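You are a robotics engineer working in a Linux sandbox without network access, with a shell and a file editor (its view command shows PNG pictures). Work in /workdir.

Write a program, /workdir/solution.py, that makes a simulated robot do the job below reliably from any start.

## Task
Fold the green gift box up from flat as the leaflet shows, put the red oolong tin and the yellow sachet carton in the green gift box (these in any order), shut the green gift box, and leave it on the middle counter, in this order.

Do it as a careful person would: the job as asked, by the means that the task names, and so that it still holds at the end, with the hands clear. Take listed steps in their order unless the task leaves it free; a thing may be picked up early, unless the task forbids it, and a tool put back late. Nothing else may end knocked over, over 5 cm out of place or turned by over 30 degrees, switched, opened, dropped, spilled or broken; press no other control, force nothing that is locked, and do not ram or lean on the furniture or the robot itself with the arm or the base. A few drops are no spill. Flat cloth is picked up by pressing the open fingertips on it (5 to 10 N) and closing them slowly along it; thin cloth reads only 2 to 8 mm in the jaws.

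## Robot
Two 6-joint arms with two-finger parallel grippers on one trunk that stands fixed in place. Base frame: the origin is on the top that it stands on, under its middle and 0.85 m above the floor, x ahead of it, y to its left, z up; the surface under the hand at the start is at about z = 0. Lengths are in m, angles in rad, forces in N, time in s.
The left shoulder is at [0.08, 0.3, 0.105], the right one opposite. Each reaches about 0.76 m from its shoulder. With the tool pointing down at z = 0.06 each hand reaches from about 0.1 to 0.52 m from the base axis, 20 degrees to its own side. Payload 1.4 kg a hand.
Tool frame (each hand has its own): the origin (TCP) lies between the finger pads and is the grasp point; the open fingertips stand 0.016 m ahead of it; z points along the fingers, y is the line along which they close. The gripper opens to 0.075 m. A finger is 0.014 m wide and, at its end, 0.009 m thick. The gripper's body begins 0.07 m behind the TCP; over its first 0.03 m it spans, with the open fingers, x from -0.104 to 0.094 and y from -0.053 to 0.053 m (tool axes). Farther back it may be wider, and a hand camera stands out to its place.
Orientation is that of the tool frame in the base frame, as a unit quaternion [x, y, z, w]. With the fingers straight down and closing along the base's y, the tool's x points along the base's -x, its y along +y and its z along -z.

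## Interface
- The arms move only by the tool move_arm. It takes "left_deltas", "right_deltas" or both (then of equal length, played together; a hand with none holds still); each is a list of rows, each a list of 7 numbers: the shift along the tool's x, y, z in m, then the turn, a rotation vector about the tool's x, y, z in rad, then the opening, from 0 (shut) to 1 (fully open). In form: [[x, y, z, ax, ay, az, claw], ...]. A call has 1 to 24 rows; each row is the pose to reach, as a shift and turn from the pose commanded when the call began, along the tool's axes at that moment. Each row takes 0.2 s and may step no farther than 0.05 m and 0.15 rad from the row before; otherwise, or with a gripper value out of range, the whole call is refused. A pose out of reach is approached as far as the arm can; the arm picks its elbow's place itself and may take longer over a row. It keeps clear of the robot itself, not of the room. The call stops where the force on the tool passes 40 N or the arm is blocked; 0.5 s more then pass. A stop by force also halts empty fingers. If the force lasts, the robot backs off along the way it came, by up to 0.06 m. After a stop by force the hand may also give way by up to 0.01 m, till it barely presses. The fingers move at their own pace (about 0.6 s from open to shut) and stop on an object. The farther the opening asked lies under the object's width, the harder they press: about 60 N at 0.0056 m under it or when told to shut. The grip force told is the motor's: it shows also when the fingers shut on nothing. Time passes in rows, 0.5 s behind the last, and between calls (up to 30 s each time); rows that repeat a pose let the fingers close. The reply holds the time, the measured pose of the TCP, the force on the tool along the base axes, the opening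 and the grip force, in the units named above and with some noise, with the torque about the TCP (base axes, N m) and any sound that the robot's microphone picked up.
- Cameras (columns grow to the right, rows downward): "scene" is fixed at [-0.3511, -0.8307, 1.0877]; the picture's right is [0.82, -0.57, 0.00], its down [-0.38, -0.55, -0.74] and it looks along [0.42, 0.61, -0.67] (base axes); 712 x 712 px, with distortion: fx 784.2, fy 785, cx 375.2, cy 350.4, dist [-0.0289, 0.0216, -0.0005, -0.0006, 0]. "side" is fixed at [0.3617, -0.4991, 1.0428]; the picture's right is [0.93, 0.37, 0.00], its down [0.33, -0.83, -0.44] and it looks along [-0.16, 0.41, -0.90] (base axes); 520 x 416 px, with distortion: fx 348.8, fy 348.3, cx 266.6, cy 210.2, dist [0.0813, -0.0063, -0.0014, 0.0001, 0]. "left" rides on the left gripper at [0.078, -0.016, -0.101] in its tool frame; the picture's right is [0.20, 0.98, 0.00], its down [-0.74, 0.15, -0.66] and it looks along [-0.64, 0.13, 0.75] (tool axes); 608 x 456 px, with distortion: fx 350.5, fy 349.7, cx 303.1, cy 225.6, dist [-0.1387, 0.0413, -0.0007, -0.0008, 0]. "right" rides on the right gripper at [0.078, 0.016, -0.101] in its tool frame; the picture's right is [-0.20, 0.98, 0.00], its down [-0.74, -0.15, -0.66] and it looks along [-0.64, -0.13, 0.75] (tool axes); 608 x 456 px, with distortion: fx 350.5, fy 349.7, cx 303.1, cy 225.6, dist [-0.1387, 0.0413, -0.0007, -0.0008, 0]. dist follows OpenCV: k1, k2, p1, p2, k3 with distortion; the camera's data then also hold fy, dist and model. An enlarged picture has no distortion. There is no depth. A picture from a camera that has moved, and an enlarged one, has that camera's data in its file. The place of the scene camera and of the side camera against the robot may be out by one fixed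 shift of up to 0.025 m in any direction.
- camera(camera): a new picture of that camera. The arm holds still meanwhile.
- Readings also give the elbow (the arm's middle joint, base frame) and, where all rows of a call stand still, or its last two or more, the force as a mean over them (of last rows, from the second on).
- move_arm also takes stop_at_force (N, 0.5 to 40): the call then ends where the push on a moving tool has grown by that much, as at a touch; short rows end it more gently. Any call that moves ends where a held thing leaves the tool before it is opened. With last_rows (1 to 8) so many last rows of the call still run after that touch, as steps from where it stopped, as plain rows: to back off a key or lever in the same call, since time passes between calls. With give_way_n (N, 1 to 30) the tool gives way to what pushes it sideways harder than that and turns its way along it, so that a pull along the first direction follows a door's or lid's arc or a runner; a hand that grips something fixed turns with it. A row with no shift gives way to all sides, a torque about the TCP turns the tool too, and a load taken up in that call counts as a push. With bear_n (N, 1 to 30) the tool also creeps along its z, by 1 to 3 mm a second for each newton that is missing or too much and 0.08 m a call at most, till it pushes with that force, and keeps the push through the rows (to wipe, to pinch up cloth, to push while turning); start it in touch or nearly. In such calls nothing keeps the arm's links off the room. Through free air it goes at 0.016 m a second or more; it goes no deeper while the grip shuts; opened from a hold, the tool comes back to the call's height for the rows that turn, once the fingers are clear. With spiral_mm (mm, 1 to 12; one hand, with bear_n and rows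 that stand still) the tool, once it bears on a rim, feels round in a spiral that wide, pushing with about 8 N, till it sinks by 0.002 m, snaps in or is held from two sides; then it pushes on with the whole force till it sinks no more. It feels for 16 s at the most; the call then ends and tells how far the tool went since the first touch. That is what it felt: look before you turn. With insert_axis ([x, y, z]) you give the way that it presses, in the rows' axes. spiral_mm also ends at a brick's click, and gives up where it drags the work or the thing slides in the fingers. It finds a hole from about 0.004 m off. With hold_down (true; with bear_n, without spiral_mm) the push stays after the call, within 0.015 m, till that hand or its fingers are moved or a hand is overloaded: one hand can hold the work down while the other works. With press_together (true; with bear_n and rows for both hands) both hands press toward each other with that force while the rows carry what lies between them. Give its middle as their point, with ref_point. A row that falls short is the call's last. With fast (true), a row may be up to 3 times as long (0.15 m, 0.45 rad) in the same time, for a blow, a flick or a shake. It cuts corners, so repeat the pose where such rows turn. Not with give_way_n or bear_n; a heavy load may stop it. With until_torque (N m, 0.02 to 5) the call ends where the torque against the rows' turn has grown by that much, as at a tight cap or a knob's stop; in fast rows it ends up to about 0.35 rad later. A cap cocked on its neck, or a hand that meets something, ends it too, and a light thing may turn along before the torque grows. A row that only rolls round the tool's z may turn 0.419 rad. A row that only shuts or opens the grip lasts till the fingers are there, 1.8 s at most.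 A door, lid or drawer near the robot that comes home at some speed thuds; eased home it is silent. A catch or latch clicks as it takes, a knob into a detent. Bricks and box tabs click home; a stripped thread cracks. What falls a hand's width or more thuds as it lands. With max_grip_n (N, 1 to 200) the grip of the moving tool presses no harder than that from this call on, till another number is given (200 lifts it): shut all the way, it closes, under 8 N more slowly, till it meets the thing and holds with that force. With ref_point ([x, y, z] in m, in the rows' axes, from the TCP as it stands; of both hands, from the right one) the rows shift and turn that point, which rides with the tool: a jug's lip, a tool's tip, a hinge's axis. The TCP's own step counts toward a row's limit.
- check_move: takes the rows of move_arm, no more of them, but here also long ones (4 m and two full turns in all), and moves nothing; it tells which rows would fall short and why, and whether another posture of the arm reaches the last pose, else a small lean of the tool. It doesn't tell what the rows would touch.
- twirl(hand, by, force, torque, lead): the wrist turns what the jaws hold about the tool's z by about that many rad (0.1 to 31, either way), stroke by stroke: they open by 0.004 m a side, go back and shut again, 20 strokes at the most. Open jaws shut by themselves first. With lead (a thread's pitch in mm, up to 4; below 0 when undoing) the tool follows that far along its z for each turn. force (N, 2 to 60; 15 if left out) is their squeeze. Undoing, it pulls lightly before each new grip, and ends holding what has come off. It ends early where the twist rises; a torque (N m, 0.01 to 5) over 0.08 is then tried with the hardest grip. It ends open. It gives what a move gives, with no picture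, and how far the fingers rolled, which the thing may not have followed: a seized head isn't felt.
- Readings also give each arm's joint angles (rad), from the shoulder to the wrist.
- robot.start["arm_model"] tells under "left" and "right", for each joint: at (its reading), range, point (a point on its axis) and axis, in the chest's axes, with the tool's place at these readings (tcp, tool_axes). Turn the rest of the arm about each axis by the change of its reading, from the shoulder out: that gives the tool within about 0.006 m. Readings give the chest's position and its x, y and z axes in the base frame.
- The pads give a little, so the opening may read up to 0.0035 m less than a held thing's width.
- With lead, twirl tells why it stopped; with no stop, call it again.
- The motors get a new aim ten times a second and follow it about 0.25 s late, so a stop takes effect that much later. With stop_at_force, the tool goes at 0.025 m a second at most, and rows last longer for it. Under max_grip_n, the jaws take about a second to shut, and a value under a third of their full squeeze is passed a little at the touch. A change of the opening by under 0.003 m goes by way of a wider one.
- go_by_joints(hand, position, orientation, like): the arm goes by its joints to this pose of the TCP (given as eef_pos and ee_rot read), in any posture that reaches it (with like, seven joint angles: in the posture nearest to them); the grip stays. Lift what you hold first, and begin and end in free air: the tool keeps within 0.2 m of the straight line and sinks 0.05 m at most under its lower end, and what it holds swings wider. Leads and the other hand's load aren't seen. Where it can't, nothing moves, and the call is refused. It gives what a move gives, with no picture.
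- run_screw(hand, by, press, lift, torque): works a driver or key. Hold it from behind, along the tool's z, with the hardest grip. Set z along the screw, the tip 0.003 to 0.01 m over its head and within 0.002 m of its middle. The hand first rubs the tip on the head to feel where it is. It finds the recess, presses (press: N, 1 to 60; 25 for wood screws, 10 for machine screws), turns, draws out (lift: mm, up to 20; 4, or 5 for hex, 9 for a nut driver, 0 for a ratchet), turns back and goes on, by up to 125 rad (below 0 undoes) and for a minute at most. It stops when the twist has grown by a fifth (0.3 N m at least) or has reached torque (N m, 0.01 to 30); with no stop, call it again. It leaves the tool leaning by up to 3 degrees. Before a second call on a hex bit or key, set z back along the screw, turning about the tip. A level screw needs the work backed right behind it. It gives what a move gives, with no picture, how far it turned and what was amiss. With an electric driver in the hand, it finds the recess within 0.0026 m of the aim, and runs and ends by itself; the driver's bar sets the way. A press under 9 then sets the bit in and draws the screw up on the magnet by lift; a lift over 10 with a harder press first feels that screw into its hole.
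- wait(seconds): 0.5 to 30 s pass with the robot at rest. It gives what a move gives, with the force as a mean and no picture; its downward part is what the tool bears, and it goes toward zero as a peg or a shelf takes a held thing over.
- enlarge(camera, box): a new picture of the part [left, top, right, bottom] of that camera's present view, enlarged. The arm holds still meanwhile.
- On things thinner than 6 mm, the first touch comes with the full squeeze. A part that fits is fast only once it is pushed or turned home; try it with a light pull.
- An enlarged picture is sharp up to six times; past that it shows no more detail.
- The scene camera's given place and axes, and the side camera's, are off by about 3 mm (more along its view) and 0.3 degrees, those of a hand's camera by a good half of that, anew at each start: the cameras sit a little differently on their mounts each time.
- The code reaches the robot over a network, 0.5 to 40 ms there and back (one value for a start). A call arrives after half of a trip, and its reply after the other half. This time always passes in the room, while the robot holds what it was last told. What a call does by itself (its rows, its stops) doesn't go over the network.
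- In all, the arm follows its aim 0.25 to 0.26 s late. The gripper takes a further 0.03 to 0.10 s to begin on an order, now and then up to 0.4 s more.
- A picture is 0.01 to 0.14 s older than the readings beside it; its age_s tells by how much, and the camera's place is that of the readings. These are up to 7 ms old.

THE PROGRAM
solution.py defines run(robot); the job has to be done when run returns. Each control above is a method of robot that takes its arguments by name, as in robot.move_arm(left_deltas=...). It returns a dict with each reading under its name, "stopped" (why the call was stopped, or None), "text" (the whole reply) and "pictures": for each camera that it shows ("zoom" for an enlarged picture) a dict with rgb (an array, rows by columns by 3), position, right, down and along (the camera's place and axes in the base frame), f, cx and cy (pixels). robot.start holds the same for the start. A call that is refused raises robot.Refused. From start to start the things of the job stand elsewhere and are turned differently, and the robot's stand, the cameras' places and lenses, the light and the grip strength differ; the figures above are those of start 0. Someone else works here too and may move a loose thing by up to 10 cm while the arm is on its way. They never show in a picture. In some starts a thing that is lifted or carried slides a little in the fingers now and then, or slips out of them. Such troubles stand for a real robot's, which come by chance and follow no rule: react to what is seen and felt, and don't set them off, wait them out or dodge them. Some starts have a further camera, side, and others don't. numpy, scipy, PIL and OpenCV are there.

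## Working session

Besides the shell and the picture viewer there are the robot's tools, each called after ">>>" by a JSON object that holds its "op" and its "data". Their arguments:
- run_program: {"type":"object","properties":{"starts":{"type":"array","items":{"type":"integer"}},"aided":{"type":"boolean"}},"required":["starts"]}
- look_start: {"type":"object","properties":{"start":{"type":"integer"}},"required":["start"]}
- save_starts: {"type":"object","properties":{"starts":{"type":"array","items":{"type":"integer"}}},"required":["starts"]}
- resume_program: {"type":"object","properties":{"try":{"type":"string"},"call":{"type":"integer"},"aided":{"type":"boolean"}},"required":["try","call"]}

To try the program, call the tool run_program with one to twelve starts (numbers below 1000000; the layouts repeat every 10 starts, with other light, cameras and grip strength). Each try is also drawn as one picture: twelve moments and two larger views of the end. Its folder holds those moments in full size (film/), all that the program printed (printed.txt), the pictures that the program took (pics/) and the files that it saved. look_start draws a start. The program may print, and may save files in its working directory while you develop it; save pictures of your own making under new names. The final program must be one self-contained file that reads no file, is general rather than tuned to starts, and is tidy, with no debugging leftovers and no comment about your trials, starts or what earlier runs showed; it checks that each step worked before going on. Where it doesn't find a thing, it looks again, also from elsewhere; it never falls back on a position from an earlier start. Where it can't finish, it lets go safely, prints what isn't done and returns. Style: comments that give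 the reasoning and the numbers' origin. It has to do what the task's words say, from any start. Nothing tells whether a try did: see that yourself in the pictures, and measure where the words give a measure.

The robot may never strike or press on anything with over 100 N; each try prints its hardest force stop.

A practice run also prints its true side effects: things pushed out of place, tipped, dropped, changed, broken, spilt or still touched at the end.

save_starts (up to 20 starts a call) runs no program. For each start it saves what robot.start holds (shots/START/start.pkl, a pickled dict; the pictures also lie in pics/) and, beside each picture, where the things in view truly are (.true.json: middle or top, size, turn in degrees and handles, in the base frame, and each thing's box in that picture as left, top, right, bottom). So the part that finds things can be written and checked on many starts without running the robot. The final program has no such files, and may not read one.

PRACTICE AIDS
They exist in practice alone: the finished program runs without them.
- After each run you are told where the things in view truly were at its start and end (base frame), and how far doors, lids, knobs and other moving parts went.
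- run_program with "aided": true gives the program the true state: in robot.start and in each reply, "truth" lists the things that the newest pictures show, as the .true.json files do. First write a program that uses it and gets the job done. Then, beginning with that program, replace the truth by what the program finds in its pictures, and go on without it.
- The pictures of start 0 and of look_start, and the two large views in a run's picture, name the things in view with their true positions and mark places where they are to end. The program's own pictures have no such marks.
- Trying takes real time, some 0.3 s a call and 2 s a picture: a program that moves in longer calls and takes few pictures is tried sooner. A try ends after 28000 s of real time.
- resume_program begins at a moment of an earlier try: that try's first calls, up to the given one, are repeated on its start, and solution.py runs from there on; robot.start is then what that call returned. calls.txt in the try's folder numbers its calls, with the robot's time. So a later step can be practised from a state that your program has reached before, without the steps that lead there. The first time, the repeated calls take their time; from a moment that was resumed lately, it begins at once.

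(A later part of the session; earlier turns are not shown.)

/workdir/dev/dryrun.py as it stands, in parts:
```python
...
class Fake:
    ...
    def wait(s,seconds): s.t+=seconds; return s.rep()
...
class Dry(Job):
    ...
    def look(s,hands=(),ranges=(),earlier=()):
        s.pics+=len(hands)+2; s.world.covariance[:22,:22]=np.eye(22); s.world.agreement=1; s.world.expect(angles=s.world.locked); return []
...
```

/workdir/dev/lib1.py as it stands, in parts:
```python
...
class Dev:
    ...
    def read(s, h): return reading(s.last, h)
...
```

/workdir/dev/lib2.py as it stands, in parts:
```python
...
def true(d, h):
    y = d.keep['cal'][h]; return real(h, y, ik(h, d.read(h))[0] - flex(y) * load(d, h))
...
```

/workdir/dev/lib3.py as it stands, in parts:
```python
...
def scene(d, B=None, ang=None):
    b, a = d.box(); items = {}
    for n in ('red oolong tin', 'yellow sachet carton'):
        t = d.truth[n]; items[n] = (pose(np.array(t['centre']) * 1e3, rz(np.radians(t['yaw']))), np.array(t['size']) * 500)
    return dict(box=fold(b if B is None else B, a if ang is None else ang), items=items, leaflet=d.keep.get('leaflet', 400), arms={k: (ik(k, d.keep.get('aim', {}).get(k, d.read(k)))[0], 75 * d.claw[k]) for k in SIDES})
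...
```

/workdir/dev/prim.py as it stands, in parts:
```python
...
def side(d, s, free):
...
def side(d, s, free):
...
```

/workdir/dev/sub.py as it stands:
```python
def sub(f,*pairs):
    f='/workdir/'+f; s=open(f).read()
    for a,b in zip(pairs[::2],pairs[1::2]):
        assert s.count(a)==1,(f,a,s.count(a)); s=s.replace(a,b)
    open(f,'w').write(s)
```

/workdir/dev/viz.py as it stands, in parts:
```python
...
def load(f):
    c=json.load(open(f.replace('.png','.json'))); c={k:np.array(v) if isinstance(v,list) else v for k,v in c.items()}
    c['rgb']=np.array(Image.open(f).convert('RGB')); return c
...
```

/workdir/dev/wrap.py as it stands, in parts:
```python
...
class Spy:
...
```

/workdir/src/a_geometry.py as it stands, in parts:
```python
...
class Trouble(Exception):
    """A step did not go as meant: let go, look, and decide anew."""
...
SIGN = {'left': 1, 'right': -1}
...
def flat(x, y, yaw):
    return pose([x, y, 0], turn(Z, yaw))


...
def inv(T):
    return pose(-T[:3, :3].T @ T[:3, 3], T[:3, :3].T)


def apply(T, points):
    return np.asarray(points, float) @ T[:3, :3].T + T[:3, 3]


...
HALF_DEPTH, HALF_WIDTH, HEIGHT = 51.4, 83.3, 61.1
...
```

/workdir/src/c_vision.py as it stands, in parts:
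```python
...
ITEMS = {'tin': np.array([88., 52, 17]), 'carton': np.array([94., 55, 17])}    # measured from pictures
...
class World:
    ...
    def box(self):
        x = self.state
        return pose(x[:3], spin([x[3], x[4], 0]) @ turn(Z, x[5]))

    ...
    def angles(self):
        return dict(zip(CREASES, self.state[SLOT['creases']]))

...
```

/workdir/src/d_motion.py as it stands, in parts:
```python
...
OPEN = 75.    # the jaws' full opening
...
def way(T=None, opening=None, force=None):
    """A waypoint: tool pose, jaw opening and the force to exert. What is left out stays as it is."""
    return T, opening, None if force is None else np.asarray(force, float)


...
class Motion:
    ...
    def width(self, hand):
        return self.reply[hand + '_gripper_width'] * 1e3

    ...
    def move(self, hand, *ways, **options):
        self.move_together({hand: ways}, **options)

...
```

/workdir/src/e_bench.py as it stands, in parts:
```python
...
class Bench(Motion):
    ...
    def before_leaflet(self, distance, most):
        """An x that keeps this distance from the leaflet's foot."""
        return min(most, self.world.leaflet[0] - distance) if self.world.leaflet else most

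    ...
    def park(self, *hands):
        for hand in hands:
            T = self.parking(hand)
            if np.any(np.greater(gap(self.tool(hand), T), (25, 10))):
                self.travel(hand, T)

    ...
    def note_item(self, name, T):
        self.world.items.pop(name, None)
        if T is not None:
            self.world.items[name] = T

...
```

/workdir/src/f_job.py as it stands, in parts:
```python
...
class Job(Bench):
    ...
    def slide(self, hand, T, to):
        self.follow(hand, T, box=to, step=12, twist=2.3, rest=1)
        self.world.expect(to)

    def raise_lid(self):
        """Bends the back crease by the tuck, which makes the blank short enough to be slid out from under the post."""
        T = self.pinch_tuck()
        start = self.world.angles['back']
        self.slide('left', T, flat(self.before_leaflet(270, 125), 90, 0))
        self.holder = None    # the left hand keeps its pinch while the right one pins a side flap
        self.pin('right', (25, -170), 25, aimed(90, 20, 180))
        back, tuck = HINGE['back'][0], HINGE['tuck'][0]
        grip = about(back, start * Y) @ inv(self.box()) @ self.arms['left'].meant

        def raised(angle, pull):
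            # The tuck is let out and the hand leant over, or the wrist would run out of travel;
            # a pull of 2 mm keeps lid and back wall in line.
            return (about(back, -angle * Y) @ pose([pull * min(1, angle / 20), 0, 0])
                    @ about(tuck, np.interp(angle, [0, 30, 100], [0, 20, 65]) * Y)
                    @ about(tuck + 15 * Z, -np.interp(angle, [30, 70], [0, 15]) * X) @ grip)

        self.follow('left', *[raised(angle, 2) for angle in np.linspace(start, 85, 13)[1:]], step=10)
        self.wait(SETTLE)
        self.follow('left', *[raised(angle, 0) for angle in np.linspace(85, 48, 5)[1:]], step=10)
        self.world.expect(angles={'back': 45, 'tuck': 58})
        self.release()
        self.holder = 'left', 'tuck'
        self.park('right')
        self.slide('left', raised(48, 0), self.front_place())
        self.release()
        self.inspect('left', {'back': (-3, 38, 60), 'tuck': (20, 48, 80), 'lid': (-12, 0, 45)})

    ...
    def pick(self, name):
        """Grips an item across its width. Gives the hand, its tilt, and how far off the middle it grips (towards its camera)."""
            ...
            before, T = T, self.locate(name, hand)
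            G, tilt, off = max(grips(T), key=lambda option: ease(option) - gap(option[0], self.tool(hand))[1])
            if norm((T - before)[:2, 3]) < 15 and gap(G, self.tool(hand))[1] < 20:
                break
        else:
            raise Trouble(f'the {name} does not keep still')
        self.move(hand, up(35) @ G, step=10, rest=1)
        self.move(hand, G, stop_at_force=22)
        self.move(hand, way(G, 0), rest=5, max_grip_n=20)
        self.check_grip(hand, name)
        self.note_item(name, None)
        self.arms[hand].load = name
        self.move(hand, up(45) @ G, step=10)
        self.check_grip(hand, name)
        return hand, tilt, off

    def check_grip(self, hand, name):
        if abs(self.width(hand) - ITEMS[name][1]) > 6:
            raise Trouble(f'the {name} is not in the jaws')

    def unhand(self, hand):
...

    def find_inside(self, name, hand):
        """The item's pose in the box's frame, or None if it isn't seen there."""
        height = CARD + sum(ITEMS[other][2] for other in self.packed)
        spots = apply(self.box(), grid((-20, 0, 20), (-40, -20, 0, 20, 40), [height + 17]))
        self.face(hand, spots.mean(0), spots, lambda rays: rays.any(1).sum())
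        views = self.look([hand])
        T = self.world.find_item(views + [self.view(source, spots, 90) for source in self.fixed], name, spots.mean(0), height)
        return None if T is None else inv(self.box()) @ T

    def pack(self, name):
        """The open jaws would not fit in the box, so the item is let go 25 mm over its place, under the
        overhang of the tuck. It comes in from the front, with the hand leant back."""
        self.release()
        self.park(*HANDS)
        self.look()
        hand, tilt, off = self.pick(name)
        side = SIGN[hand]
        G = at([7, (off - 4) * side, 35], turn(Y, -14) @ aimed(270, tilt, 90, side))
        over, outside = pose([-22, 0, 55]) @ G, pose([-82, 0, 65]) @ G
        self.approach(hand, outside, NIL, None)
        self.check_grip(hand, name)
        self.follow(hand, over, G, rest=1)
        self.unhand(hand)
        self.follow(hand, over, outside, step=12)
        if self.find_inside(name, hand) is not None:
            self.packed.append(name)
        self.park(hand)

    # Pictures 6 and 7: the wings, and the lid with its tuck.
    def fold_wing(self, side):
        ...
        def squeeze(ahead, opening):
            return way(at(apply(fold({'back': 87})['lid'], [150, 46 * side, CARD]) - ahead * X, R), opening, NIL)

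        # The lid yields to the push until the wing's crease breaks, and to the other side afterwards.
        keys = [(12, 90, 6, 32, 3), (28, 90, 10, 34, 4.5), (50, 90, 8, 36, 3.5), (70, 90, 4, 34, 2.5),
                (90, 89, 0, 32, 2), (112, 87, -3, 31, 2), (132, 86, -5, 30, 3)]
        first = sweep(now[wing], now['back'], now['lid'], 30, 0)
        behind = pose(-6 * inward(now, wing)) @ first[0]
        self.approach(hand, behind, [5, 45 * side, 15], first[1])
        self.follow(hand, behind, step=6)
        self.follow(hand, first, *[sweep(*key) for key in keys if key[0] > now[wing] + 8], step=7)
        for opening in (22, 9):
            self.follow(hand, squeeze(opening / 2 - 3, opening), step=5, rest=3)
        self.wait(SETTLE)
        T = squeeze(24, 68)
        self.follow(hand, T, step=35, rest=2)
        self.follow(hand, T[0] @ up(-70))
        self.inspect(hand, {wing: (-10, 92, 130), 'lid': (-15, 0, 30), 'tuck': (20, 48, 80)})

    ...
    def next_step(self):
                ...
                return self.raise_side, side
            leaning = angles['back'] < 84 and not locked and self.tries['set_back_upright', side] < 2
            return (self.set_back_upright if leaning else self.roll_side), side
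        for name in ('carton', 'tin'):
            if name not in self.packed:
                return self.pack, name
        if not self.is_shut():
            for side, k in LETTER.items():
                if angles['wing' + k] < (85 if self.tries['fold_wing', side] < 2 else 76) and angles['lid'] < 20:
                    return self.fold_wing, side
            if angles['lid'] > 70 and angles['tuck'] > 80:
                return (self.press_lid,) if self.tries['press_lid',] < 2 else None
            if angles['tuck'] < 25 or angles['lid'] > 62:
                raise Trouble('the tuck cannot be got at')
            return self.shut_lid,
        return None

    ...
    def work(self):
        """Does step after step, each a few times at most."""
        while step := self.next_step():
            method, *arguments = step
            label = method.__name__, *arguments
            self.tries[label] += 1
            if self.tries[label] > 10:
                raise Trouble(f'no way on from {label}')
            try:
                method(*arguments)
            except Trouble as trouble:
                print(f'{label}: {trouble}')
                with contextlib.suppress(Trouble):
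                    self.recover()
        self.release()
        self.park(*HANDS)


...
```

```bash
cd /workdir; sed -n 1,346p src/d_motion.py
```

```text
# ---------------------------------------------------------------------------------- moving

OPEN = 75.    # the jaws' full opening
HELD = grid((-30, 0, 30), (-11, 11), [13.])    # balls of 17 mm that stand for an item in the jaws
# The controller keeps hand and wrist off the robot itself by more than their own size.
SHY = np.r_[[7] * IN_FINGERS, [0] * 20, 9, 9, 15, 0, 0, 0, 0, -7]
SURE = {'robot': 8, 'other arm': 8, 'other hand': 4, 'counter': 8}    # these need that much less room than the card
LEVER = np.array([300, 350, 300, 240, 170, 80.])                      # about how far the hand goes per rad of each joint


def way(T=None, opening=None, force=None):
    """A waypoint: tool pose, jaw opening and the force to exert. What is left out stays as it is."""
    return T, opening, None if force is None else np.asarray(force, float)


def as_way(point):
    return point if isinstance(point, tuple) else way(point)


def from_rod(points, a, b):
    share = np.clip(dot(points - a, b - a) / dot(b - a, b - a), 0, 1)
    return length(points - a - share[..., None] * (b - a))


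def columns(points):
    """Rows of x, y, z and 1 in single precision: the quickest layout for many points."""
    return np.float32([*points.reshape(-1, 3).T, np.ones(points.size // 3)])


def from_balls(points, others, radii):
    flat_, least = columns(points), np.inf
    squares = np.sum(flat_[:3] ** 2, 0) + 1
    for row, radius in zip(np.float32(np.c_[-2 * others, np.sum(others ** 2, 1)]), np.float32(radii)):
        least = np.minimum(least, np.sqrt(squares + row @ flat_) - radius)
    return least.reshape(points.shape[:-1])


class Arm:
    """What one arm was last told."""

    def __init__(self, reading, joints):
        self.sent = reading    # its command, in the robot's own terms
        self.meant, self.opening, self.force = reading, OPEN, NIL    # and what that stands for
        self.joints, self.trend = joints, np.zeros(6)
        self.adrift = False    # after a stop its command is known only roughly
        self.load = None       # the item in its jaws


class Motion:
    """Moves the fingertips in true coordinates, and takes pictures."""

    def __init__(self, robot):
        self.robot, self.reply, self.world, self.clicked = robot, robot.start, World(), False
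        self.arms = {hand: Arm(self.reading(hand), self.joints(hand)) for hand in HANDS}
        pictures = robot.start['pictures']
        self.mounts = {hand: inv(self.reading(hand)) @ given_pose(pictures[hand]) for hand in HANDS}
        self.wary = 0    # further room kept from the robot itself, after the controller has objected to a way
        self.tints = collections.defaultdict(list)
        self.wide = {source: self.develop(picture, source) for source, picture in pictures.items()}
        self.fixed = [source for source in ('scene', 'side') if source in pictures]

    def call(self, tool, **arguments):
        try:
            reply = getattr(self.robot, tool)(**arguments)
        except self.robot.Refused as refusal:
            raise Trouble(f'{tool} was refused: {refusal}')
        if 'left_eef_pos' in reply:
            self.reply = reply
        self.clicked |= 'heard: click' in reply['text']
        return reply

    def wait(self, seconds):
        self.call('wait', seconds=seconds)

    def reading(self, hand):
        return pose(np.array(self.reply[hand + '_eef_pos']) * 1e3, Rotation.from_quat(self.reply[hand + '_ee_rot']).as_matrix())

    def joints(self, hand):
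        return inverse(hand, self.reading(hand))[0]

    def width(self, hand):
        return self.reply[hand + '_gripper_width'] * 1e3

    def tool(self, hand):
        """Where the tool truly is. Joints that trail by more than their slack bear a load, and bend under it."""
        q, calibration = self.joints(hand), self.world.calibration(hand)
        trail = inverse(hand, self.arms[hand].sent)[0] - q
        load = np.sign(trail) * np.maximum(abs(trail) - SLACK, 0) / GIVE
        return true_tool(hand, calibration, q - flex(calibration) * load)

    def posture(self, hand, T):
        """True joint angles for a true tool pose, and their margin to the limits of the readings."""
        calibration = self.world.calibration(hand)
        q, margin = inverse(hand, inv(footing(hand, calibration)) @ T)
        read = q - offsets(hand, calibration, q)
        return q, min(margin + .05, np.min(read - LOW), np.min(HIGH - read))

    def bodies(self, hand, q, opening):
        """The arm's balls at each row of true joint angles: where they are, and where the controller takes them to be."""
        q, calibration = np.atleast_2d(q), self.world.calibration(hand)
        return (apply(footing(hand, calibration), balls(hand, q, opening)),
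                balls(hand, q - offsets(hand, calibration, q.mean(0)), opening))

    def body(self, hand, T=None):
        """The same for one arm as it stands, or as it would with its tool at T."""
        q = self.posture(hand, self.tool(hand) if T is None else T)[0]
        return [part[0] for part in self.bodies(hand, q, self.width(hand))]

    # Pictures.

    def develop(self, picture, source):
        self.tints[source].append(tint_of(picture['rgb']))
        post = np.c_[np.r_[np.linspace(*POST, 14), [20 * Z]], [22] * 14 + [50]]
        robot_balls = np.vstack([np.c_[self.body(hand)[0], RADII] for hand in HANDS] + [post])
        return View(picture, source, np.median(self.tints[source], 0), robot_balls, self.mounts.get(source))

    def view(self, source, points=None, margin=30):
        """A new picture, enlarged to these points and a margin round them if any are given."""
        if points is None:
            return self.develop(self.call('camera', camera=source)['pictures'][source], source)
        wide = self.wide[source]
        wide.pose = self.world.camera(wide, self.world.state)
        pixels = wide.pixels(points)
        low, high = pixels.min(0), pixels.max(0)
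        share = np.clip(np.max((high - low + 2 * margin / wide.scale(points.mean(0))) / wide.size), 1 / 6, 1)
        corner = np.clip((low + high - share * wide.size) / 2, 0, (1 - share) * wide.size)
        frame = [int(x) for x in (*corner, *corner + share * wide.size)]
        return self.develop(self.call('enlarge', camera=source, box=frame)['pictures']['zoom'], source)

    # Moves along given ways.

    def command(self, hand, T, force):
        """The pose to ask for: ahead of each joint by its slack, and by what it gives under the force."""
        arm, calibration = self.arms[hand], self.world.calibration(hand)
        q, margin = self.posture(hand, T)
        if margin < -.06:
            raise Trouble(f'a pose is beyond the reach of the {hand} arm')
        push = torques(hand, q, force)[1]
        q = q - offsets(hand, calibration, q)
        moves = abs(q - arm.joints) > .0015
        arm.trend = np.where(moves, np.sign(q - arm.joints), arm.trend / 2)
        arm.joints = np.where(moves, q, arm.joints)
        return forward(hand, np.clip(q + arm.trend * SLACK + (GIVE + flex(calibration)) * push, LOW + .02, HIGH - .02))

    def move(self, hand, *ways, **options):
        self.move_together({hand: ways}, **options)

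    def move_together(self, ways, step=8, twist=4.6, rest=0, **options):
        """Passes through waypoints, in rows of at most step mm and twist degrees, and rests for some rows."""
        rows = {hand: [] for hand in ways}
        for points in zip(*ways.values()):
            legs, count = {}, 1
            for hand, point in zip(ways, points):
                arm = self.arms[hand]
                start = arm.meant, arm.opening, arm.force
                legs[hand] = start, [old if new is None else new for old, new in zip(start, as_way(point))]
                arm.meant, arm.opening, arm.force = legs[hand][1]
                distance, angle = gap(start[0], arm.meant)
                # The arm is ten times softer sideways, so a change of force there is a long step.
                pressing = norm((arm.force - start[2]) * [1, 1, .2]) / 2
                count = max(count, int(np.ceil(max(distance / step, angle / twist, pressing) - 1e-6)))
            for share in np.arange(1, count + 1) / count:
                for hand, ((T0, w0, F0), (T1, w1, F1)) in legs.items():
                    rows[hand].append((self.command(hand, mix(T0, T1, share), F0 + share * (F1 - F0)), w0 + share * (w1 - w0)))
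        self.send({hand: part + part[-1:] * rest for hand, part in rows.items()}, options)

    def send(self, rows, options):
        """Plays rows of (command, opening), 24 to a call and within the limits of a row."""
        for _ in range(40):
            batch, origin, last = {hand: [] for hand in rows}, [], {hand: self.arms[hand].sent for hand in rows}
            for i, row in enumerate(zip(*rows.values())):
                count = int(max(np.max(np.divide(gap(last[hand], T), (49, 8.4))) for hand, (T, _) in zip(rows, row))) + 1
                for hand, (T, opening) in zip(rows, row):
                    batch[hand] += [(mix(last[hand], T, share), opening) for share in np.arange(1, count + 1) / count]
                    last[hand] = T
                origin += [i] * count
            deltas = {}
            for hand, part in batch.items():
                steps = [(inv(self.arms[hand].sent) @ T, opening) for T, opening in part[:24]]
                deltas[hand + '_deltas'] = [np.r_[T[:3, 3] / 1e3, np.radians(rotvec(T[:3, :3])), np.clip(opening / OPEN, 0, 1)].tolist()
                                            for T, opening in steps]
            reply = self.call('move_arm', **deltas, **options)
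            stop = reply['stopped'] or next((line for line in reply['text'].split('\n') if 'out of reach' in line), None)
            if stop is None:
                for hand, part in batch.items():
                    self.arms[hand].sent = part[:24][-1][0]
                if len(origin) <= 24:
                    return
                rows = {hand: part[24:] for hand, part in batch.items()}
                continue
            # A stop sets the commands of both hands to where they are.
            resting = {hand: (arm.sent, arm.opening) for hand, arm in self.arms.items()}
            for hand in HANDS if reply['stopped'] else rows:
                self.arms[hand].sent, self.arms[hand].adrift = self.reading(hand), True
            # Card that gives way between the jaws is taken for a thing that has left them: go on.
            if 'left the tool' not in stop or any(arm.load for arm in self.arms.values()):
                raise Trouble(stop)
            done = min(int(re.search(r'row (\d+)', stop).group(1)), len(origin)) - 1
            rows = {hand: batch[hand][done:] if hand in batch else [resting[hand]] * (len(origin) - done) for hand in HANDS}
        raise Trouble('a move was stopped again and again')

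    def feel(self, poses):
        """How much higher than these poses the fingertips meet a surface. 5 mm too deep is about 15 N."""
        self.move_together({hand: [up(3) @ T, up(-5) @ T] for hand, T in poses.items()}, step=3)
        return {hand: (apply(self.tool(hand), TIP) - apply(T, TIP))[2] + .03 * max(self.reply[hand + '_wrist_force'][2], 0)
                for hand, T in poses.items()}

    # Moves through free air.

    def gaps(self, hand, q, opening, other=None):
        """Gap from each ball of this arm, at each row of joint angles, to each obstacle. The other hand
        is where it stands, or at the pose given."""
        world, q, gaps = self.world, np.atleast_2d(q), {}
        poses, others = fold(world.angles, world.box), self.body(OTHER[hand], other)
        points, own = self.bodies(hand, q, opening)
        points, radii = points[:, :IN_HAND + 9], RADII[:IN_HAND + 9]
        gaps['other arm'] = from_balls(own[:, :IN_HAND + 9], others[1], RADII) - radii - 8
        if self.arms[hand].load:
            *_, knuckle, _, _, R = links(hand, q)
            held = apply(footing(hand, world.calibration(hand)), knuckle[:, None] + (HELD + HAND) @ np.swapaxes(R, 1, 2))
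            points, radii = np.concatenate([points, held], 1), np.r_[radii, [17] * len(HELD)]
        flat_, shape = columns(points), (3, *points.shape[:2])
        for name, outside in zip(NAMES, OUTSIDE):
            u, v, z = (np.float32(inv(poses[name])[:3]) @ flat_).reshape(shape)
            gaps[name] = np.sqrt(lookup(outside, u, v) ** 2 + np.maximum(abs(z - CARD / 2) - CARD / 2, 0) ** 2) - radii
        for name, T in world.items.items():
            local = (np.float32(inv(T)[:3]) @ flat_).reshape(shape)
            gaps[name] = norm(np.maximum(abs(local) - ITEMS[name][:, None, None] / 2, 0), axis=0) - radii
        gaps['counter'] = points[..., 2] - radii
        if world.leaflet:
            foot, right, left = world.leaflet
            before = (foot + LEAFLET_LEAN * points[..., 2] - points[..., 0]) * .91
            beside = np.maximum(right - points[..., 1], points[..., 1] - left) - 30
            gaps['leaflet'] = np.maximum(before, beside) - radii - 5
        gaps['other hand'] = from_balls(points, others[0][:IN_HAND], RADII[:IN_HAND]) - radii - 3
        near, foot = own[:, :IN_HAND + 3], FOOT[hand]
        gaps['robot'] = np.min([from_rod(near, foot - 100 * Z, foot - 31 * Z) - 62,
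                                from_rod(near, own[:, IN_HAND + 13, None], own[:, IN_HAND + 8, None]) - 45,
                                length(near - 26 * Z) - 50, from_rod(near, *POST) - 19,
                                length(near - [-17, foot[1], -2]) - 138], 0) - RADII[:IN_HAND + 3] - SHY
        return gaps

    def room(self, hand, q, opening):
        return np.min([part.min(1) for part in self.gaps(hand, q, opening).values()], 0)

    def ease(self, hand, T, opening, other=None, force=NIL):
        """What a working pose, and the command that presses from it, have to spare (up to 15 mm): from the robot,
        the leaflet and the joints' limits."""
        q, margin = self.posture(hand, T)
        gaps = self.gaps(hand, [q, q + GIVE * torques(hand, q, force)[1]], opening, other)
        return min(15, 80 * margin, *[gaps[name].min() for name in ('robot', 'other arm', 'other hand', 'leaflet') if name in gaps])

    def toll(self, hand, q, opening):
        """What a mm of way costs at each row of joint angles, and the least room there. The cost rises steeply
        under 22 mm: a light touch would shift the card."""
        room = np.array([part.min(1) + SURE.get(name, 0) - self.wary * (name in ('robot', 'other arm'))
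                         for name, part in self.gaps(hand, q, opening).items()])
        lack = np.maximum(22 - room, 0)
        return 1 + np.sum((lack / 4) ** 2 + (lack / 9) ** 6, 0), room.min(0)

    def survey(self, hand, starts, ends, opening, stride):
        """For legs that are straight in joint space: their costs, and postures along them with the room there."""
        lengths = norm((ends - starts) * LEVER, axis=1)
        counts = (lengths / stride).astype(int) + 1
        q = np.vstack([a + np.outer(np.arange(n) + .5, b - a) / n for a, b, n in zip(starts, ends, counts)])
        toll, room = np.hstack([self.toll(hand, part, opening) for part in np.array_split(q, len(q) // 800 + 1)])
        cuts = np.cumsum(counts)[:-1]
        return 10 + lengths * np.add.reduceat(toll, np.r_[0, cuts]) / counts, np.split(q, cuts), np.split(room, cuts)

    def vias(self, hand, corners, opening, chance, spread):
        """Postures with room at which a way may bend: back from its ends, and scattered round it."""
        stand, poses = footing(hand, self.world.calibration(hand)), []
        for q in corners[[0, -1]]:
            T = stand @ forward(hand, q)
            poses += [T @ up(-chance.uniform(20, 90)), up(chance.uniform(20, 70)) @ T]
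        marks = np.r_[0, np.cumsum(norm(np.diff(corners, axis=0) * LEVER, axis=1))]
        line = np.array([np.interp(np.linspace(0, marks[-1], 12), marks, column) for column in corners.T]).T
        groups = [[self.posture(hand, T)[0]] for T in poses]
        for q in np.repeat(line, [3] + [2] * 10 + [3], 0):    # of each group, the nearest with room is taken
            T, reach = stand @ forward(hand, q), spread * chance.uniform(.3, 1)
            groups.append([self.posture(hand, pose(reach * chance.normal(size=3)) @ T)[0] for _ in range(3)]
                          + list(q + chance.normal(size=(9, 6)) * reach / LEVER))
        q = np.clip(np.vstack(groups), LOW + .1, HIGH - .1)
        tolls = np.split(self.toll(hand, q, opening)[0], np.cumsum([len(group) for group in groups])[:-1])
        q = np.split(q, np.cumsum([len(group) for group in groups])[:-1])
        return [group[np.argmin(toll)] for group, toll in zip(q, tolls) if toll.min() < 60]

    def route(self, hand, q0, q1, opening):
        """A way with room, as legs of postures and the room at them. It begins straight, and is bent at
        scattered postures for as long as that is needed: all legs between them are surveyed roughly, and
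        those of the cheapest chain closely."""
        chance, corners = np.random.default_rng(len(self.tints['scene'])), np.array([q0, q1])
        ends = self.toll(hand, corners, opening)[1]
        for spread, enough in ((70, 19), (40, 15), (110, 12), (30, 10), (150, 8), (50, 6), (90, 4), (25, 0), (25, -5)):
            _, postures, rooms = self.survey(hand, corners[:-1], corners[1:], opening, 7)
            gone = 7 * np.arange(sum(map(len, rooms)))    # near its ends a way cannot have much more room than these
            needed = np.minimum(min(enough, 0) - 1 + np.minimum(ends[0] + gone / 6, ends[1] + gone[::-1] / 6), enough)
            if ends[1] < -15:
                break
            if np.all(np.concatenate(rooms) >= needed):
                return [(np.r_[q, [end]], room) for q, end, room in zip(postures, corners[1:], rooms)]
            nodes = np.array([q0, q1, *corners[1:-1], *self.vias(hand, corners, opening, chance, spread)])
            a, b = np.triu_indices(len(nodes), 1)
            costs, close = np.zeros((len(nodes),) * 2), np.zeros((len(nodes),) * 2, bool)
            costs[a, b] = self.survey(hand, nodes[a], nodes[b], opening, 50)[0]
            while True:
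                before, chain = dijkstra(costs, False, 1, return_predecessors=True)[1], [0]
                while chain[-1] != 1:
                    chain.append(before[chain[-1]])
                a, b = np.sort([chain[:-1], chain[1:]], 0)
                if close[a, b].all():
                    break
                costs[a, b], close[a, b] = self.survey(hand, nodes[a], nodes[b], opening, 9)[0], True
            corners = nodes[chain]
        raise Blocked(f'there is no free way for the {hand} hand')

    def travel(self, hand, T, opening=None):
        """Takes a hand through free air to a pose."""
        arm = self.arms[hand]
        for self.wary in (0, 12, 24):
            try:
                self.take_route(hand, T, arm.opening if opening is None else opening)
                break
            except Trouble as trouble:
                if 'would meet' not in str(trouble) or self.wary == 24:
                    raise
        if arm.adrift:    # an absolute command puts the record right again
            self.call('go_by_joints', hand=hand, position=(arm.sent[:3, 3] / 1e3).tolist(),
                      orientation=Rotation.from_matrix(arm.sent[:3, :3]).as_quat().tolist(), like=self.reply[hand + '_joint angles'])
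            arm.adrift = False

    def take_route(self, hand, T, opening):
        """The soft wrist trails in fast rows, so where there is little room they shrink from 35 mm to 10."""
        arm = self.arms[hand]
        arm.meant, arm.force = self.tool(hand), NIL
        stand, q = footing(hand, self.world.calibration(hand)), self.posture(hand, arm.meant)[0]
        kept = [arm.meant] * int(1 + max(arm.opening - opening, 0) // 25)    # rows for the jaws to narrow
        for postures, rooms in self.route(hand, q, self.posture(hand, T)[0], self.width(hand) if arm.load else opening):
            poses = [stand @ forward(hand, q) for q in postures]
            for this, following, room in zip(poses, poses[1:], rooms):
                if np.max(np.divide(gap(kept[-1], following), (34, 6.5))) > np.clip(room / 30, .3, 1):
                    kept.append(this)
            kept.append(poses[-1])
        self.move(hand, *[way(P, opening) for P in kept[1:-1] + [T]], step=35, twist=6.6)
```

```bash
cd /workdir; cat dev/wrap.py | head -150; for s in 120 121 122 123 124 125 126 127 128 129; do echo "== $s: $(grep -E "heard" runs/087_start$s/log.txt | sed -E 's/^ *([0-9]+) +[0-9.]+ move ([a-z_<]+).*heard: ([a-z ,]+).*/\1:\2:\3/' | tr '\n' ' ')"; done
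```

```text
# ======================================================================= DEV WRAPPER (not in the final program)
import glob as _glob, json as _json, pickle as _pickle, time as _time, traceback as _tb, os as _os, sys as _sys
np.set_printoptions(precision=1, suppress=True, linewidth=220)
TRUE = {'front wall': 'front', 'back wall': 'back', 'lid': 'lid', 'tuck flap': 'tuck'}
for _s, _k in (('left', 'L'), ('right', 'R')):
    TRUE.update({_s + ' ' + a: b + _k for a, b in (('front ear', 'front ear'), ('back ear', 'back ear'), ('lid wing', 'wing'), ('outer wall', 'outer'), ('wall top', 'top'), ('inner wall', 'inner'))})
CHEAT = False; STOP_AT = None; MAX_TROUBLES = 4; MAX_TIME = 1900; PROBE = False
class Halt(Exception): pass
def short(n): return n.replace('front ear', 'fe').replace('back ear', 'be').replace('outer', 'o').replace('inner', 'i').replace('wing', 'w').replace('top', 't').replace('front', 'F').replace('back', 'B')
class Spy:
    def __init__(s, robot):
        s.r = robot; s.start = robot.start; s.Refused = robot.Refused; s.n = 0; s.truth = {}; s.fresh = {}; s.t = robot.start.get('time_s', 0)
        s.f = open('log.txt', 'w'); s.take(robot.start)
    def log(s, *a): print('%4d %6.1f' % (s.n, s.t), *a, file=s.f, flush=True)
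    def take(s, r):
        for t in r.get('truth') or []: s.truth[t['name']] = t; s.fresh[t['name']] = s.n
        s.t = r.get('time_s', s.t)
    def __getattr__(s, tool):
        def f(**k):
            who = '<'.join(x.name for x in _tb.extract_stack(limit=12)[::-1] if x.name not in ('f', 'call', 'send', 'move_together', 'move', 'follow', '<listcomp>', 'work', 'run', 'step', '<module>', 'wrapped', '_run_code', '_run_module_as_main', 'main'))[:60]
            s.n += 1
            try: r = getattr(s.r, tool)(**k)
            except s.Refused as e: s.log(tool, who, 'REFUSED', e); raise
            s.take(r)
            if tool in ('camera', 'enlarge'):
                for p in r['pictures'].values(): p['call'] = s.n
                return r
            hs = [h for h in HANDS if h + '_deltas' in k] or ([k['hand']] if 'hand' in k else [])
            extra = [l for l in r['text'].split('\n') if not re.match(r'(left_|right_|time_s|chest|done|truth)', l) and l.strip() and 'joints allow' not in l and 'head pan' not in l]
            if 'would meet' in r['text']:
                P = [balls(h, inverse(h, pose(np.array(r[h + '_eef_pos']) * 1e3, Rotation.from_quat(r[h + '_ee_rot']).as_matrix()))[0], r[h + '_gripper_width'] * 1e3)[0] for h in HANDS]
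                D = norm(P[0][:, None] - P[1][None], axis=2) - RADII[:, None] - RADII; a, b = np.unravel_index(D.argmin(), D.shape)
                s.log('MEET', a - IN_HAND, b - IN_HAND, '%.0f' % D.min(), r['left_joint angles'], r['right_joint angles'])
            s.log(tool[:4], who, *['%s%d F%s w%.1f g%.0f' % (h[0], len(k.get(h + '_deltas', ())), np.round(r[h + '_wrist_force']).astype(int), r[h + '_gripper_width'] * 1e3, r[h + '_finger_force']) for h in hs], ' | '.join(extra)[:230], s.delta())
            return r
        return f
    def delta(s):
        b, a = s.state()
        if b is None: return ''
        b0, a0 = s.__dict__.setdefault('seen', (b.copy(), dict(a))); out = []
        if norm(b[:2] - b0[:2]) > 3 or abs(b[2] - b0[2]) > 2 or abs(b[3] - b0[3]) > 1.5: out.append('box%d,%d,%d' % tuple(b[:3]) + ('^%d' % b[3] if b[3] else '')); b0[:] = b
        for n in a:
            if abs(a[n] - a0.get(n, 0)) > 2.5: out.append('%s%.0f' % (short(n), a[n])); a0[n] = a[n]
        return '{' + ' '.join(out) + '}' if out else ''
    def state(s):
        b = s.truth.get('green gift box')
        return (None if b is None else np.array([b['centre'][0] * 1e3, b['centre'][1] * 1e3, wrap(b['yaw'] + 90), b['tilt']])), {v: s.truth['green gift box ' + k]['now'] for k, v in TRUE.items() if 'green gift box ' + k in s.truth}
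_view_init = View.__init__
def _init(self, picture, source, tint, robot_balls, mount=None):
    _view_init(self, picture, source, tint, robot_balls, mount)
    self.raw = dict(picture={k: v for k, v in picture.items() if k != 'rgb'}, jpg=cv2.imencode('.png', picture['rgb'][..., ::-1], [cv2.IMWRITE_PNG_COMPRESSION, 1])[1], source=source, tint=tint, robot_balls=robot_balls, mount=mount)
View.__init__ = _init
SPY = None
def _record(name):
    inner = getattr(World, name)
    def wrapped(self, views, *a, **k):
        before = _pickle.dumps(self.__dict__); c0 = _time.process_time()
        out = inner(self, views, *a, **k); cpu = _time.process_time() - c0
        vs = views if isinstance(views, list) else [views]; tb, ta = SPY.state()
        with open('lk_%d_%s.pkl' % (SPY.n, name[-4:]), 'ab') as f: _pickle.dump(dict(n=SPY.n, name=name, before=before, after=self.__dict__, views=[v.raw for v in vs], a=a, k=k, truth=dict(SPY.truth), fresh=dict(SPY.fresh), out=out), f)
        if name in ('update', 'find_blank', 'calibrate'):
            e = self.angles; txt = '%s[%s] fit %.2f n%d box %s' % (name[:6].upper(), ''.join(v.source[:2] for v in vs), self.agreement, 0, self.state[[0, 1, 5]])
            if tb is not None: txt += ' err %s' % (self.state[[0, 1, 5]] - tb[:3]) + (' TILT%d' % tb[3] if tb[3] else '')
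            txt += ' ' + ' '.join('%s %.0f%s' % (short(n), e[n], '' if abs(e[n] - ta.get(n, e[n])) < 3 else '(%.0f%s)' % (ta[n], '!' * int(abs(e[n] - ta[n]) > 8))) for n in CREASES if abs(e[n]) > 3 or abs(ta.get(n, 0)) > 3)
            SPY.log(txt, 'cpu%.1f' % cpu)
            if CHEAT and name == 'update' and tb is not None:
                self.expect(flat(*tb[:3]), ta); self.covariance[:22], self.covariance[:, :22] = 0, 0; self.covariance[:22, :22] = np.eye(22); self.agreement = 1
        elif name == 'find_item':
            t = SPY.truth.get({'tin': 'red oolong tin', 'carton': 'yellow sachet carton'}[a[0]])
            SPY.log('ITEM', a[0], ''.join(v.source[:2] for v in vs), None if out is None else (out[:3, 3], round(bearing(out[:3, 0]) % 180)), t and ('true', np.array(t['centre']) * 1e3, t['yaw'] % 180, t['tilt']))
        else: SPY.log('LEAFLET', self.leaflet, [(t['centre'][0] * 1e3 - 96.5, t['centre'][1] * 1e3) for n, t in SPY.truth.items() if 'leaflet' in n])
        return out
    setattr(World, name, wrapped)
for _n in ('update', 'find_blank', 'calibrate', 'find_item', 'find_leaflet'): _record(_n)
_gb = World.green_beyond
def _gb2(self, views, angles):
    out = _gb(self, views, angles); SPY.log('BEYOND', [_gb(self, [v], angles).round() for v in views]); return out
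World.green_beyond = _gb2
class DevJob(Job):
    troubles = 0; hist = ()
    def checkpoint(s):
        s.wait(.5); r = s.reply
        d = {k: v for k, v in s.__dict__.items() if k not in ('robot', 'reply', 'wide', 'world', 'arms')}
        _pickle.dump(dict(job=d, world=s.world.__dict__, arms={h: a.__dict__ for h, a in s.arms.items()}, wide={k: v.raw for k, v in s.wide.items()}, n=SPY.n, truth=SPY.truth), open('ck_%d.pkl' % SPY.n, 'wb'))
        with open('ck.txt', 'a') as f: print(SPY.n, r['time_s'], *r['left_eef_pos'], *r['right_eef_pos'], file=f)
    def next_step(s):
        step = Job.next_step(s)
        label = step and ' '.join([step[0].__name__, *map(str, step[1:])])
        s.checkpoint()
        SPY.log('======', label, 'cpu %.0f' % _time.process_time()); s.hist += ('%s@%d' % (label and short(label).replace(' ', ''), SPY.n),)
        if SPY.t > MAX_TIME or STOP_AT and label and re.match(STOP_AT, label): raise Halt(label)
        return step
    def recover(s):
        SPY.log('TROUBLE', _sys.exc_info()[1], '>'.join('%s:%d' % (x.name, x.lineno) for x in _tb.extract_tb(_sys.exc_info()[2])[1:]))
        s.troubles += 1; s.hist += ('!',)
        if s.troubles > MAX_TROUBLES: raise Halt('too many troubles')
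        Job.recover(s)
def unraw(raw):
    return View({**raw['picture'], 'rgb': np.ascontiguousarray(cv2.imdecode(raw['jpg'], 1)[..., ::-1])}, raw['source'], raw['tint'], raw['robot_balls'], raw['mount'])
def restore(spy):
    r = spy.start; key = np.r_[r['time_s'] / 300, r['left_eef_pos'], r['right_eef_pos']]; best = []
    for f in _glob.glob('/workdir/runs/*/ck.txt'):
        for row in np.loadtxt(f, ndmin=2): best.append((round(norm(np.r_[row[1] / 300, row[2:]] - key), 4), f, int(row[0])))
    miss, f, n = min(best); print('resumed', f[14:-7], n, 'miss', miss)
    c = _pickle.load(open(f[:-4] + '_%d.pkl' % n, 'rb')); j = DevJob.__new__(DevJob); j.__dict__.update(c['job']); j.robot, j.reply = spy, r
    j.world = World(); j.world.__dict__.update(c['world']); j.arms = {h: Arm(None, None) for h in HANDS}
    for h in HANDS: j.arms[h].__dict__.update(c['arms'][h])
    j.wide = {k: unraw(v) for k, v in c['wide'].items()}; spy.n = c['n']; spy.truth = {**c['truth'], **spy.truth}; j.troubles = 0; j.hist = ()
    for k, v in Bench_defaults().items(): j.__dict__.setdefault(k, v)
    return j
def Bench_defaults(): return {'clicked': True, 'wary': 0, 'rolled': None, 'tries': collections.Counter()}
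def first(job): pass
def run(robot):
    global SPY
    SPY = Spy(robot); job = None
    try:
        if robot.start['time_s'] > 0: job = restore(SPY); first(job)
        else: job = DevJob(SPY); job.get_bearings()
        job.work()
    except Trouble as e:
        print('Giving up:', e); SPY.log('GIVEUP', e, '>'.join('%s:%d' % (x.name, x.lineno) for x in _tb.extract_tb(e.__traceback__))); job.let_go()
    except Halt as e: print('halt', e)
    except Exception as e: print('CRASH', repr(e), [(f.name, f.lineno) for f in _tb.extract_tb(e.__traceback__)][-5:]); SPY.log(_tb.format_exc())
    SPY.log('END', job and job.missing()); print(len(job.hist), 'steps; last', *job.hist[-3:], 'missing', len(job.missing()), 'cpu %.0f' % _time.process_time(), 'MB', __import__('resource').getrusage(0).ru_maxrss // 1024)
== 120: 318:roll_side:click  454:roll_side:click  
== 121: 339:roll_side:click  470:roll_side:click  
== 122: 358:press_wall<seat_tab:click  483:roll_side:click  
== 123: 347:roll_side:click  478:roll_side:click  
== 124: 329:roll_side:click  463:roll_side:click  
== 125: 357:roll_side:click  515:press_wall<seat_tab:click  
== 126: 406:roll_side:click  539:roll_side:click  
== 127: 331:roll_side:click  460:roll_side:click  
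== 128: 371:roll_side:click  503:roll_side:click  
== 129: 349:roll_side:click  484:roll_side:click  
```

```bash
cd /workdir; ls runs/087_start120 | grep -v -E "^(ck|lk)_"; ls shots; python3 - <<'P'
import json,glob
for s in range(10):
    f=glob.glob(f'shots/{s}/pics/*scene.true.json')
    if not f: continue
    d=json.load(open(f[0]))
    items=d if isinstance(d,list) else d.get('things',d)
    print(s,[(t['name'],t.get('centre') or t.get('top'),t.get('size'),t.get('yaw')) for t in items if 'counter' in t['name']], 'side' if glob.glob(f'shots/{s}/pics/*side.png') else 'NO SIDE')
print([t['name'] for t in items])
P
```

```text
calls.txt
ck.txt
film
film.png
log.txt
pics
printed.txt
solution.py
0
1
2
3
4
5
6
7
8
9
0 [('middle counter', [0.23, 0.12, 0.0], [1.04, 0.64], -90.0)] side
1 [('middle counter', [0.23, 0.02, 0.0], [1.04, 0.64], -90.0)] side
2 [('middle counter', [0.23, 0.02, 0.0], [1.04, 0.64], -90.0)] side
3 [('middle counter', [0.23, 0.02, 0.0], [1.04, 0.64], -90.0)] side
4 [('middle counter', [0.23, 0.02, 0.0], [1.04, 0.64], -90.0)] side
5 [('middle counter', [0.23, 0.02, 0.0], [1.04, 0.64], -90.0)] side
6 [('middle counter', [0.23, 0.12, 0.0], [1.04, 0.64], -90.0)] side
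7 [('middle counter', [0.23, 0.12, 0.0], [1.04, 0.64], -90.0)] side
8 [('middle counter', [0.18, 0.07, 0.0], [1.04, 0.64], -90.0)] side
9 [('middle counter', [0.23, 0.02, 0.0], [1.04, 0.64], -90.0)] side
['green gift box', 'red oolong tin', 'green gift box inside', 'yellow sachet carton', 'middle counter', 'gift box leaflet', 'green gift box left lid wing', 'green gift box left back ear', 'green gift box left inner wall', 'green gift box left wall top', 'green gift box left outer wall', 'green gift box right lid wing', 'green gift box tuck flap', 'green gift box lid', 'green gift box back wall', 'green gift box right back ear']
```

>>> {"op": "save_starts", "data": {"starts": [900,911,922,933,944,955,966,977,988,999,50001,70002,123453,777774]}}

```text
shots/900: start.pkl, pics/000_scene.true.json, pics/000_right.true.json, pics/000_left.true.json, pics/000_side.true.json
shots/911: start.pkl, pics/000_scene.true.json, pics/000_right.true.json, pics/000_left.true.json, pics/000_side.true.json
shots/922: start.pkl, pics/000_scene.true.json, pics/000_right.true.json, pics/000_left.true.json, pics/000_side.true.json
shots/933: start.pkl, pics/000_scene.true.json, pics/000_right.true.json, pics/000_left.true.json, pics/000_side.true.json
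shots/944: start.pkl, pics/000_scene.true.json, pics/000_right.true.json, pics/000_left.true.json, pics/000_side.true.json
shots/955: start.pkl, pics/000_scene.true.json, pics/000_right.true.json, pics/000_left.true.json, pics/000_side.true.json
shots/966: start.pkl, pics/000_scene.true.json, pics/000_right.true.json, pics/000_left.true.json, pics/000_side.true.json
shots/977: start.pkl, pics/000_scene.true.json, pics/000_right.true.json, pics/000_left.true.json, pics/000_side.true.json
shots/988: start.pkl, pics/000_scene.true.json, pics/000_right.true.json, pics/000_left.true.json, pics/000_side.true.json
shots/999: start.pkl, pics/000_scene.true.json, pics/000_right.true.json, pics/000_left.true.json, pics/000_side.true.json
shots/50001: start.pkl, pics/000_scene.true.json, pics/000_right.true.json, pics/000_left.true.json, pics/000_side.true.json
shots/70002: start.pkl, pics/000_scene.true.json, pics/000_right.true.json, pics/000_left.true.json, pics/000_side.true.json
shots/123453: start.pkl, pics/000_scene.true.json, pics/000_right.true.json, pics/000_left.true.json, pics/000_side.true.json
shots/777774: start.pkl, pics/000_scene.true.json, pics/000_right.true.json, pics/000_left.true.json, pics/000_side.true.json
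```

```bash
cd /workdir; cat dev/sub.py; python3 - <<'P'
exec(open('dev/sub.py').read())
sub('src/f_job.py',
"""        self.slide('left', T, flat(self.before_leaflet(270, 125), 90, 0))
""","""        self.slide('left', T, flat(self.before_leaflet(270, 125), 90, 0))
        self.look()
""",
"""        self.move(hand, way(G, 0), rest=5, max_grip_n=20)
""","""        self.move(hand, way(G, 0), rest=9, max_grip_n=20)    # at this gentle grip the jaws shut by 16 mm a second
""",
"""    def check_grip(self, hand, name):
        if abs(self.width(hand) - ITEMS[name][1]) > 6:
            raise Trouble(f'the {name} is not in the jaws')
""","""    def in_jaws(self, hand, name):
        return abs(self.width(hand) - ITEMS[name][1]) < 6

    def check_grip(self, hand, name):
        if not self.in_jaws(hand, name):
            raise Trouble(f'the {name} is not in the jaws')
""",
"""        self.holder = None
        for hand, arm in self.arms.items():
            if arm.load and self.width(hand) < 30:
                arm.load = None
""","""        self.holder = None
        self.wait(1)    # jaws that have lost their item go on shutting
        for hand, arm in self.arms.items():
            if arm.load and not self.in_jaws(hand, arm.load):
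                arm.load = None
""",
"""        self.look()
        hand, tilt, off = self.pick(name)
        side = SIGN[hand]
""","""        self.look()
        if self.tries['pack', name] > 1 and self.count_in(name, 'right'):    # it may have slipped out over the box
            return
        hand, tilt, off = self.pick(name)
        side = SIGN[hand]
""",
"""        if self.find_inside(name, hand) is not None:
            self.packed.append(name)
        self.park(hand)
""","""        self.count_in(name, hand)
""",
"""    def find_inside(self, name, hand):
        \"\"\"The item's pose in the box's frame, or None if it isn't seen there.\"\"\"
""","""    def count_in(self, name, hand):
        \"\"\"Looks into the box, and counts the item as packed if it lies between the walls.\"\"\"
""",
"""        return None if T is None else inv(self.box()) @ T
""","""        if T is not None and np.all(abs(apply(inv(self.box()), T[:3, 3])[:2]) < (HALF_DEPTH - 12, HALF_WIDTH - 25)):
            self.packed.append(name)
            self.note_item(name, None)
        self.park(hand)
        return name in self.packed
""",
"""        for opening in (22, 9):
""","""        for opening in (22, 5):
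""",
"""        T = squeeze(24, 68)
""","""        T = squeeze(28, OPEN)    # the front finger must clear the wing's end as that springs back
""",
"""                if angles['wing' + k] < (85 if self.tries['fold_wing', side] < 2 else 76) and angles['lid'] < 20:
""","""                if angles['wing' + k] < (95, 95, 85, 76)[min(self.tries['fold_wing', side], 3)] and angles['lid'] < 20:
""",
"""            if self.tries[label] > 10:
                raise Trouble(f'no way on from {label}')
            try:
                method(*arguments)
            except Trouble as trouble:
                print(f'{label}: {trouble}')
""","""            if self.tries[label] > 10:
                raise Trouble(f'there is no way on from the step {method.__name__}')
            try:
                method(*arguments)
            except Trouble as trouble:
                print(f'Starting afresh after {method.__name__}: {trouble}')
""")
P
cat >> dev/wrap.py <<'P'
NOSIDE = False
_spy_init = Spy.__init__
def _spy_init2(s, robot):
    _spy_init(s, robot)
    if NOSIDE: s.start = {**s.start, 'pictures': {k: v for k, v in s.start['pictures'].items() if k != 'side'}}
Spy.__init__ = _spy_init2
P
cat dev/dryrun.py | head -60
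```

```text
def sub(f,*pairs):
    f='/workdir/'+f; s=open(f).read()
    for a,b in zip(pairs[::2],pairs[1::2]):
        assert s.count(a)==1,(f,a,s.count(a)); s=s.replace(a,b)
    open(f,'w').write(s)
import sys
exec(open('/workdir/dev/off.py').read())
class Fake:
    class Refused(Exception): pass
    def __init__(s,start):
        s.start=start; s.r={k:v for k,v in start.items() if k!='pictures'}; s.T={h:rd(start,h) for h in HANDS}; s.t=0; s.n=0; s.job=None
    def rep(s):
        s.n+=1
        for h in HANDS:
            s.r[h+'_eef_pos']=s.T[h][:3,3]/1e3; s.r[h+'_ee_rot']=Rotation.from_matrix(s.T[h][:3,:3]).as_quat()
        s.r['stopped']=None; s.r['text']='heard: click'; return dict(s.r)
    def move_arm(s,**k):
        for h in HANDS:
            rows=k.get(h+'_deltas')
            if rows:
                rows=np.array(rows); assert len(rows)<=24
                prev=np.eye(4)
                for r in rows:
                    T=pose(r[:3]*1e3,spin(np.degrees(r[3:6]))); d,a=gap(prev,T); assert d<=50 and a<=8.59,(d,a); prev=T
                s.T[h]=s.T[h]@prev; n=len(rows)
                w=rows[-1,6]*75
                if w<1: w=s.job.shutw(h)
                s.r[h+'_gripper_width']=w/1e3
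        s.t+=.2*n+.5
        return s.rep()
    def wait(s,seconds): s.t+=seconds; return s.rep()
    def go_by_joints(s,**k): return s.rep()
World.green_beyond=lambda s,v,a: np.array([0,2000.])
class Dry(Job):
    def shutw(s,h):
        import inspect as I
        fs=[f for f in I.stack(0)]; names=[f.function for f in fs]
        if 'pick' in names and 'travel' not in names: return ITEMS[[f for f in fs if f.function=='pick'][0].frame.f_locals['name']][1]
        if s.arms[h].load: return ITEMS[s.arms[h].load][1]
        if (s.holder and s.holder[0]==h and isinstance(s.holder[1],str)) or 'raise_side' in names: return 2
        return 0
    def view(s,*a,**k): s.pics+=1; return None
    def look(s,hands=(),ranges=(),earlier=()):
        s.pics+=len(hands)+2; s.world.covariance[:22,:22]=np.eye(22); s.world.agreement=1; s.world.expect(angles=s.world.locked); return []
    def locate(s,name,hand=None): return s.world.items[name]
    def find_inside(s,name,hand):
        spots = apply(s.box(), grid((-20, 0, 20), (-40, -20, 0, 20, 40), [20])); s.face(hand, spots.mean(0), spots, lambda rays: rays.any(1).sum()); return np.eye(4)
    def feel(s,poses): s.move_together({h:[T] for h,T in poses.items()}); return {h:0 for h in poses}
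    def command(s,hand,T,force):
        import inspect as I
        q,m=s.posture(hand,T); rdq=q-offsets(hand,s.world.calibration(hand),q)
        trav=any(f.function=='travel' for f in I.stack(0))
        s.rec.append((hand,q,m,trav,rdq))
        Job.command(s,hand,T,force)
        return forward(hand,rdq)
    def send(s,rows,options):
        for h in rows:
            rec=[r for r in s.rec if r[0]==h]
            g=s.gaps(h,[r[1] for r in rec],rows[h][-1][1] if not s.arms[h].load else 55); tr=rec[0][3]
            for k,v in g.items():
                if len(rows)==2 and k in('other arm','other hand'): continue
                if tr: key=('T',h[0],k if k in('other arm','other hand','robot','leaflet','tin','carton','counter') else 'box'); val=v.min()
                elif k in NAMES or k=='counter': key=('W',h[0],k); val=v[:,IN_FINGERS:IN_HAND+8].min()
                else: key=('W',h[0],k); val=v.min()
                s.worst[key]=min(s.worst.get(key,99),val)
```

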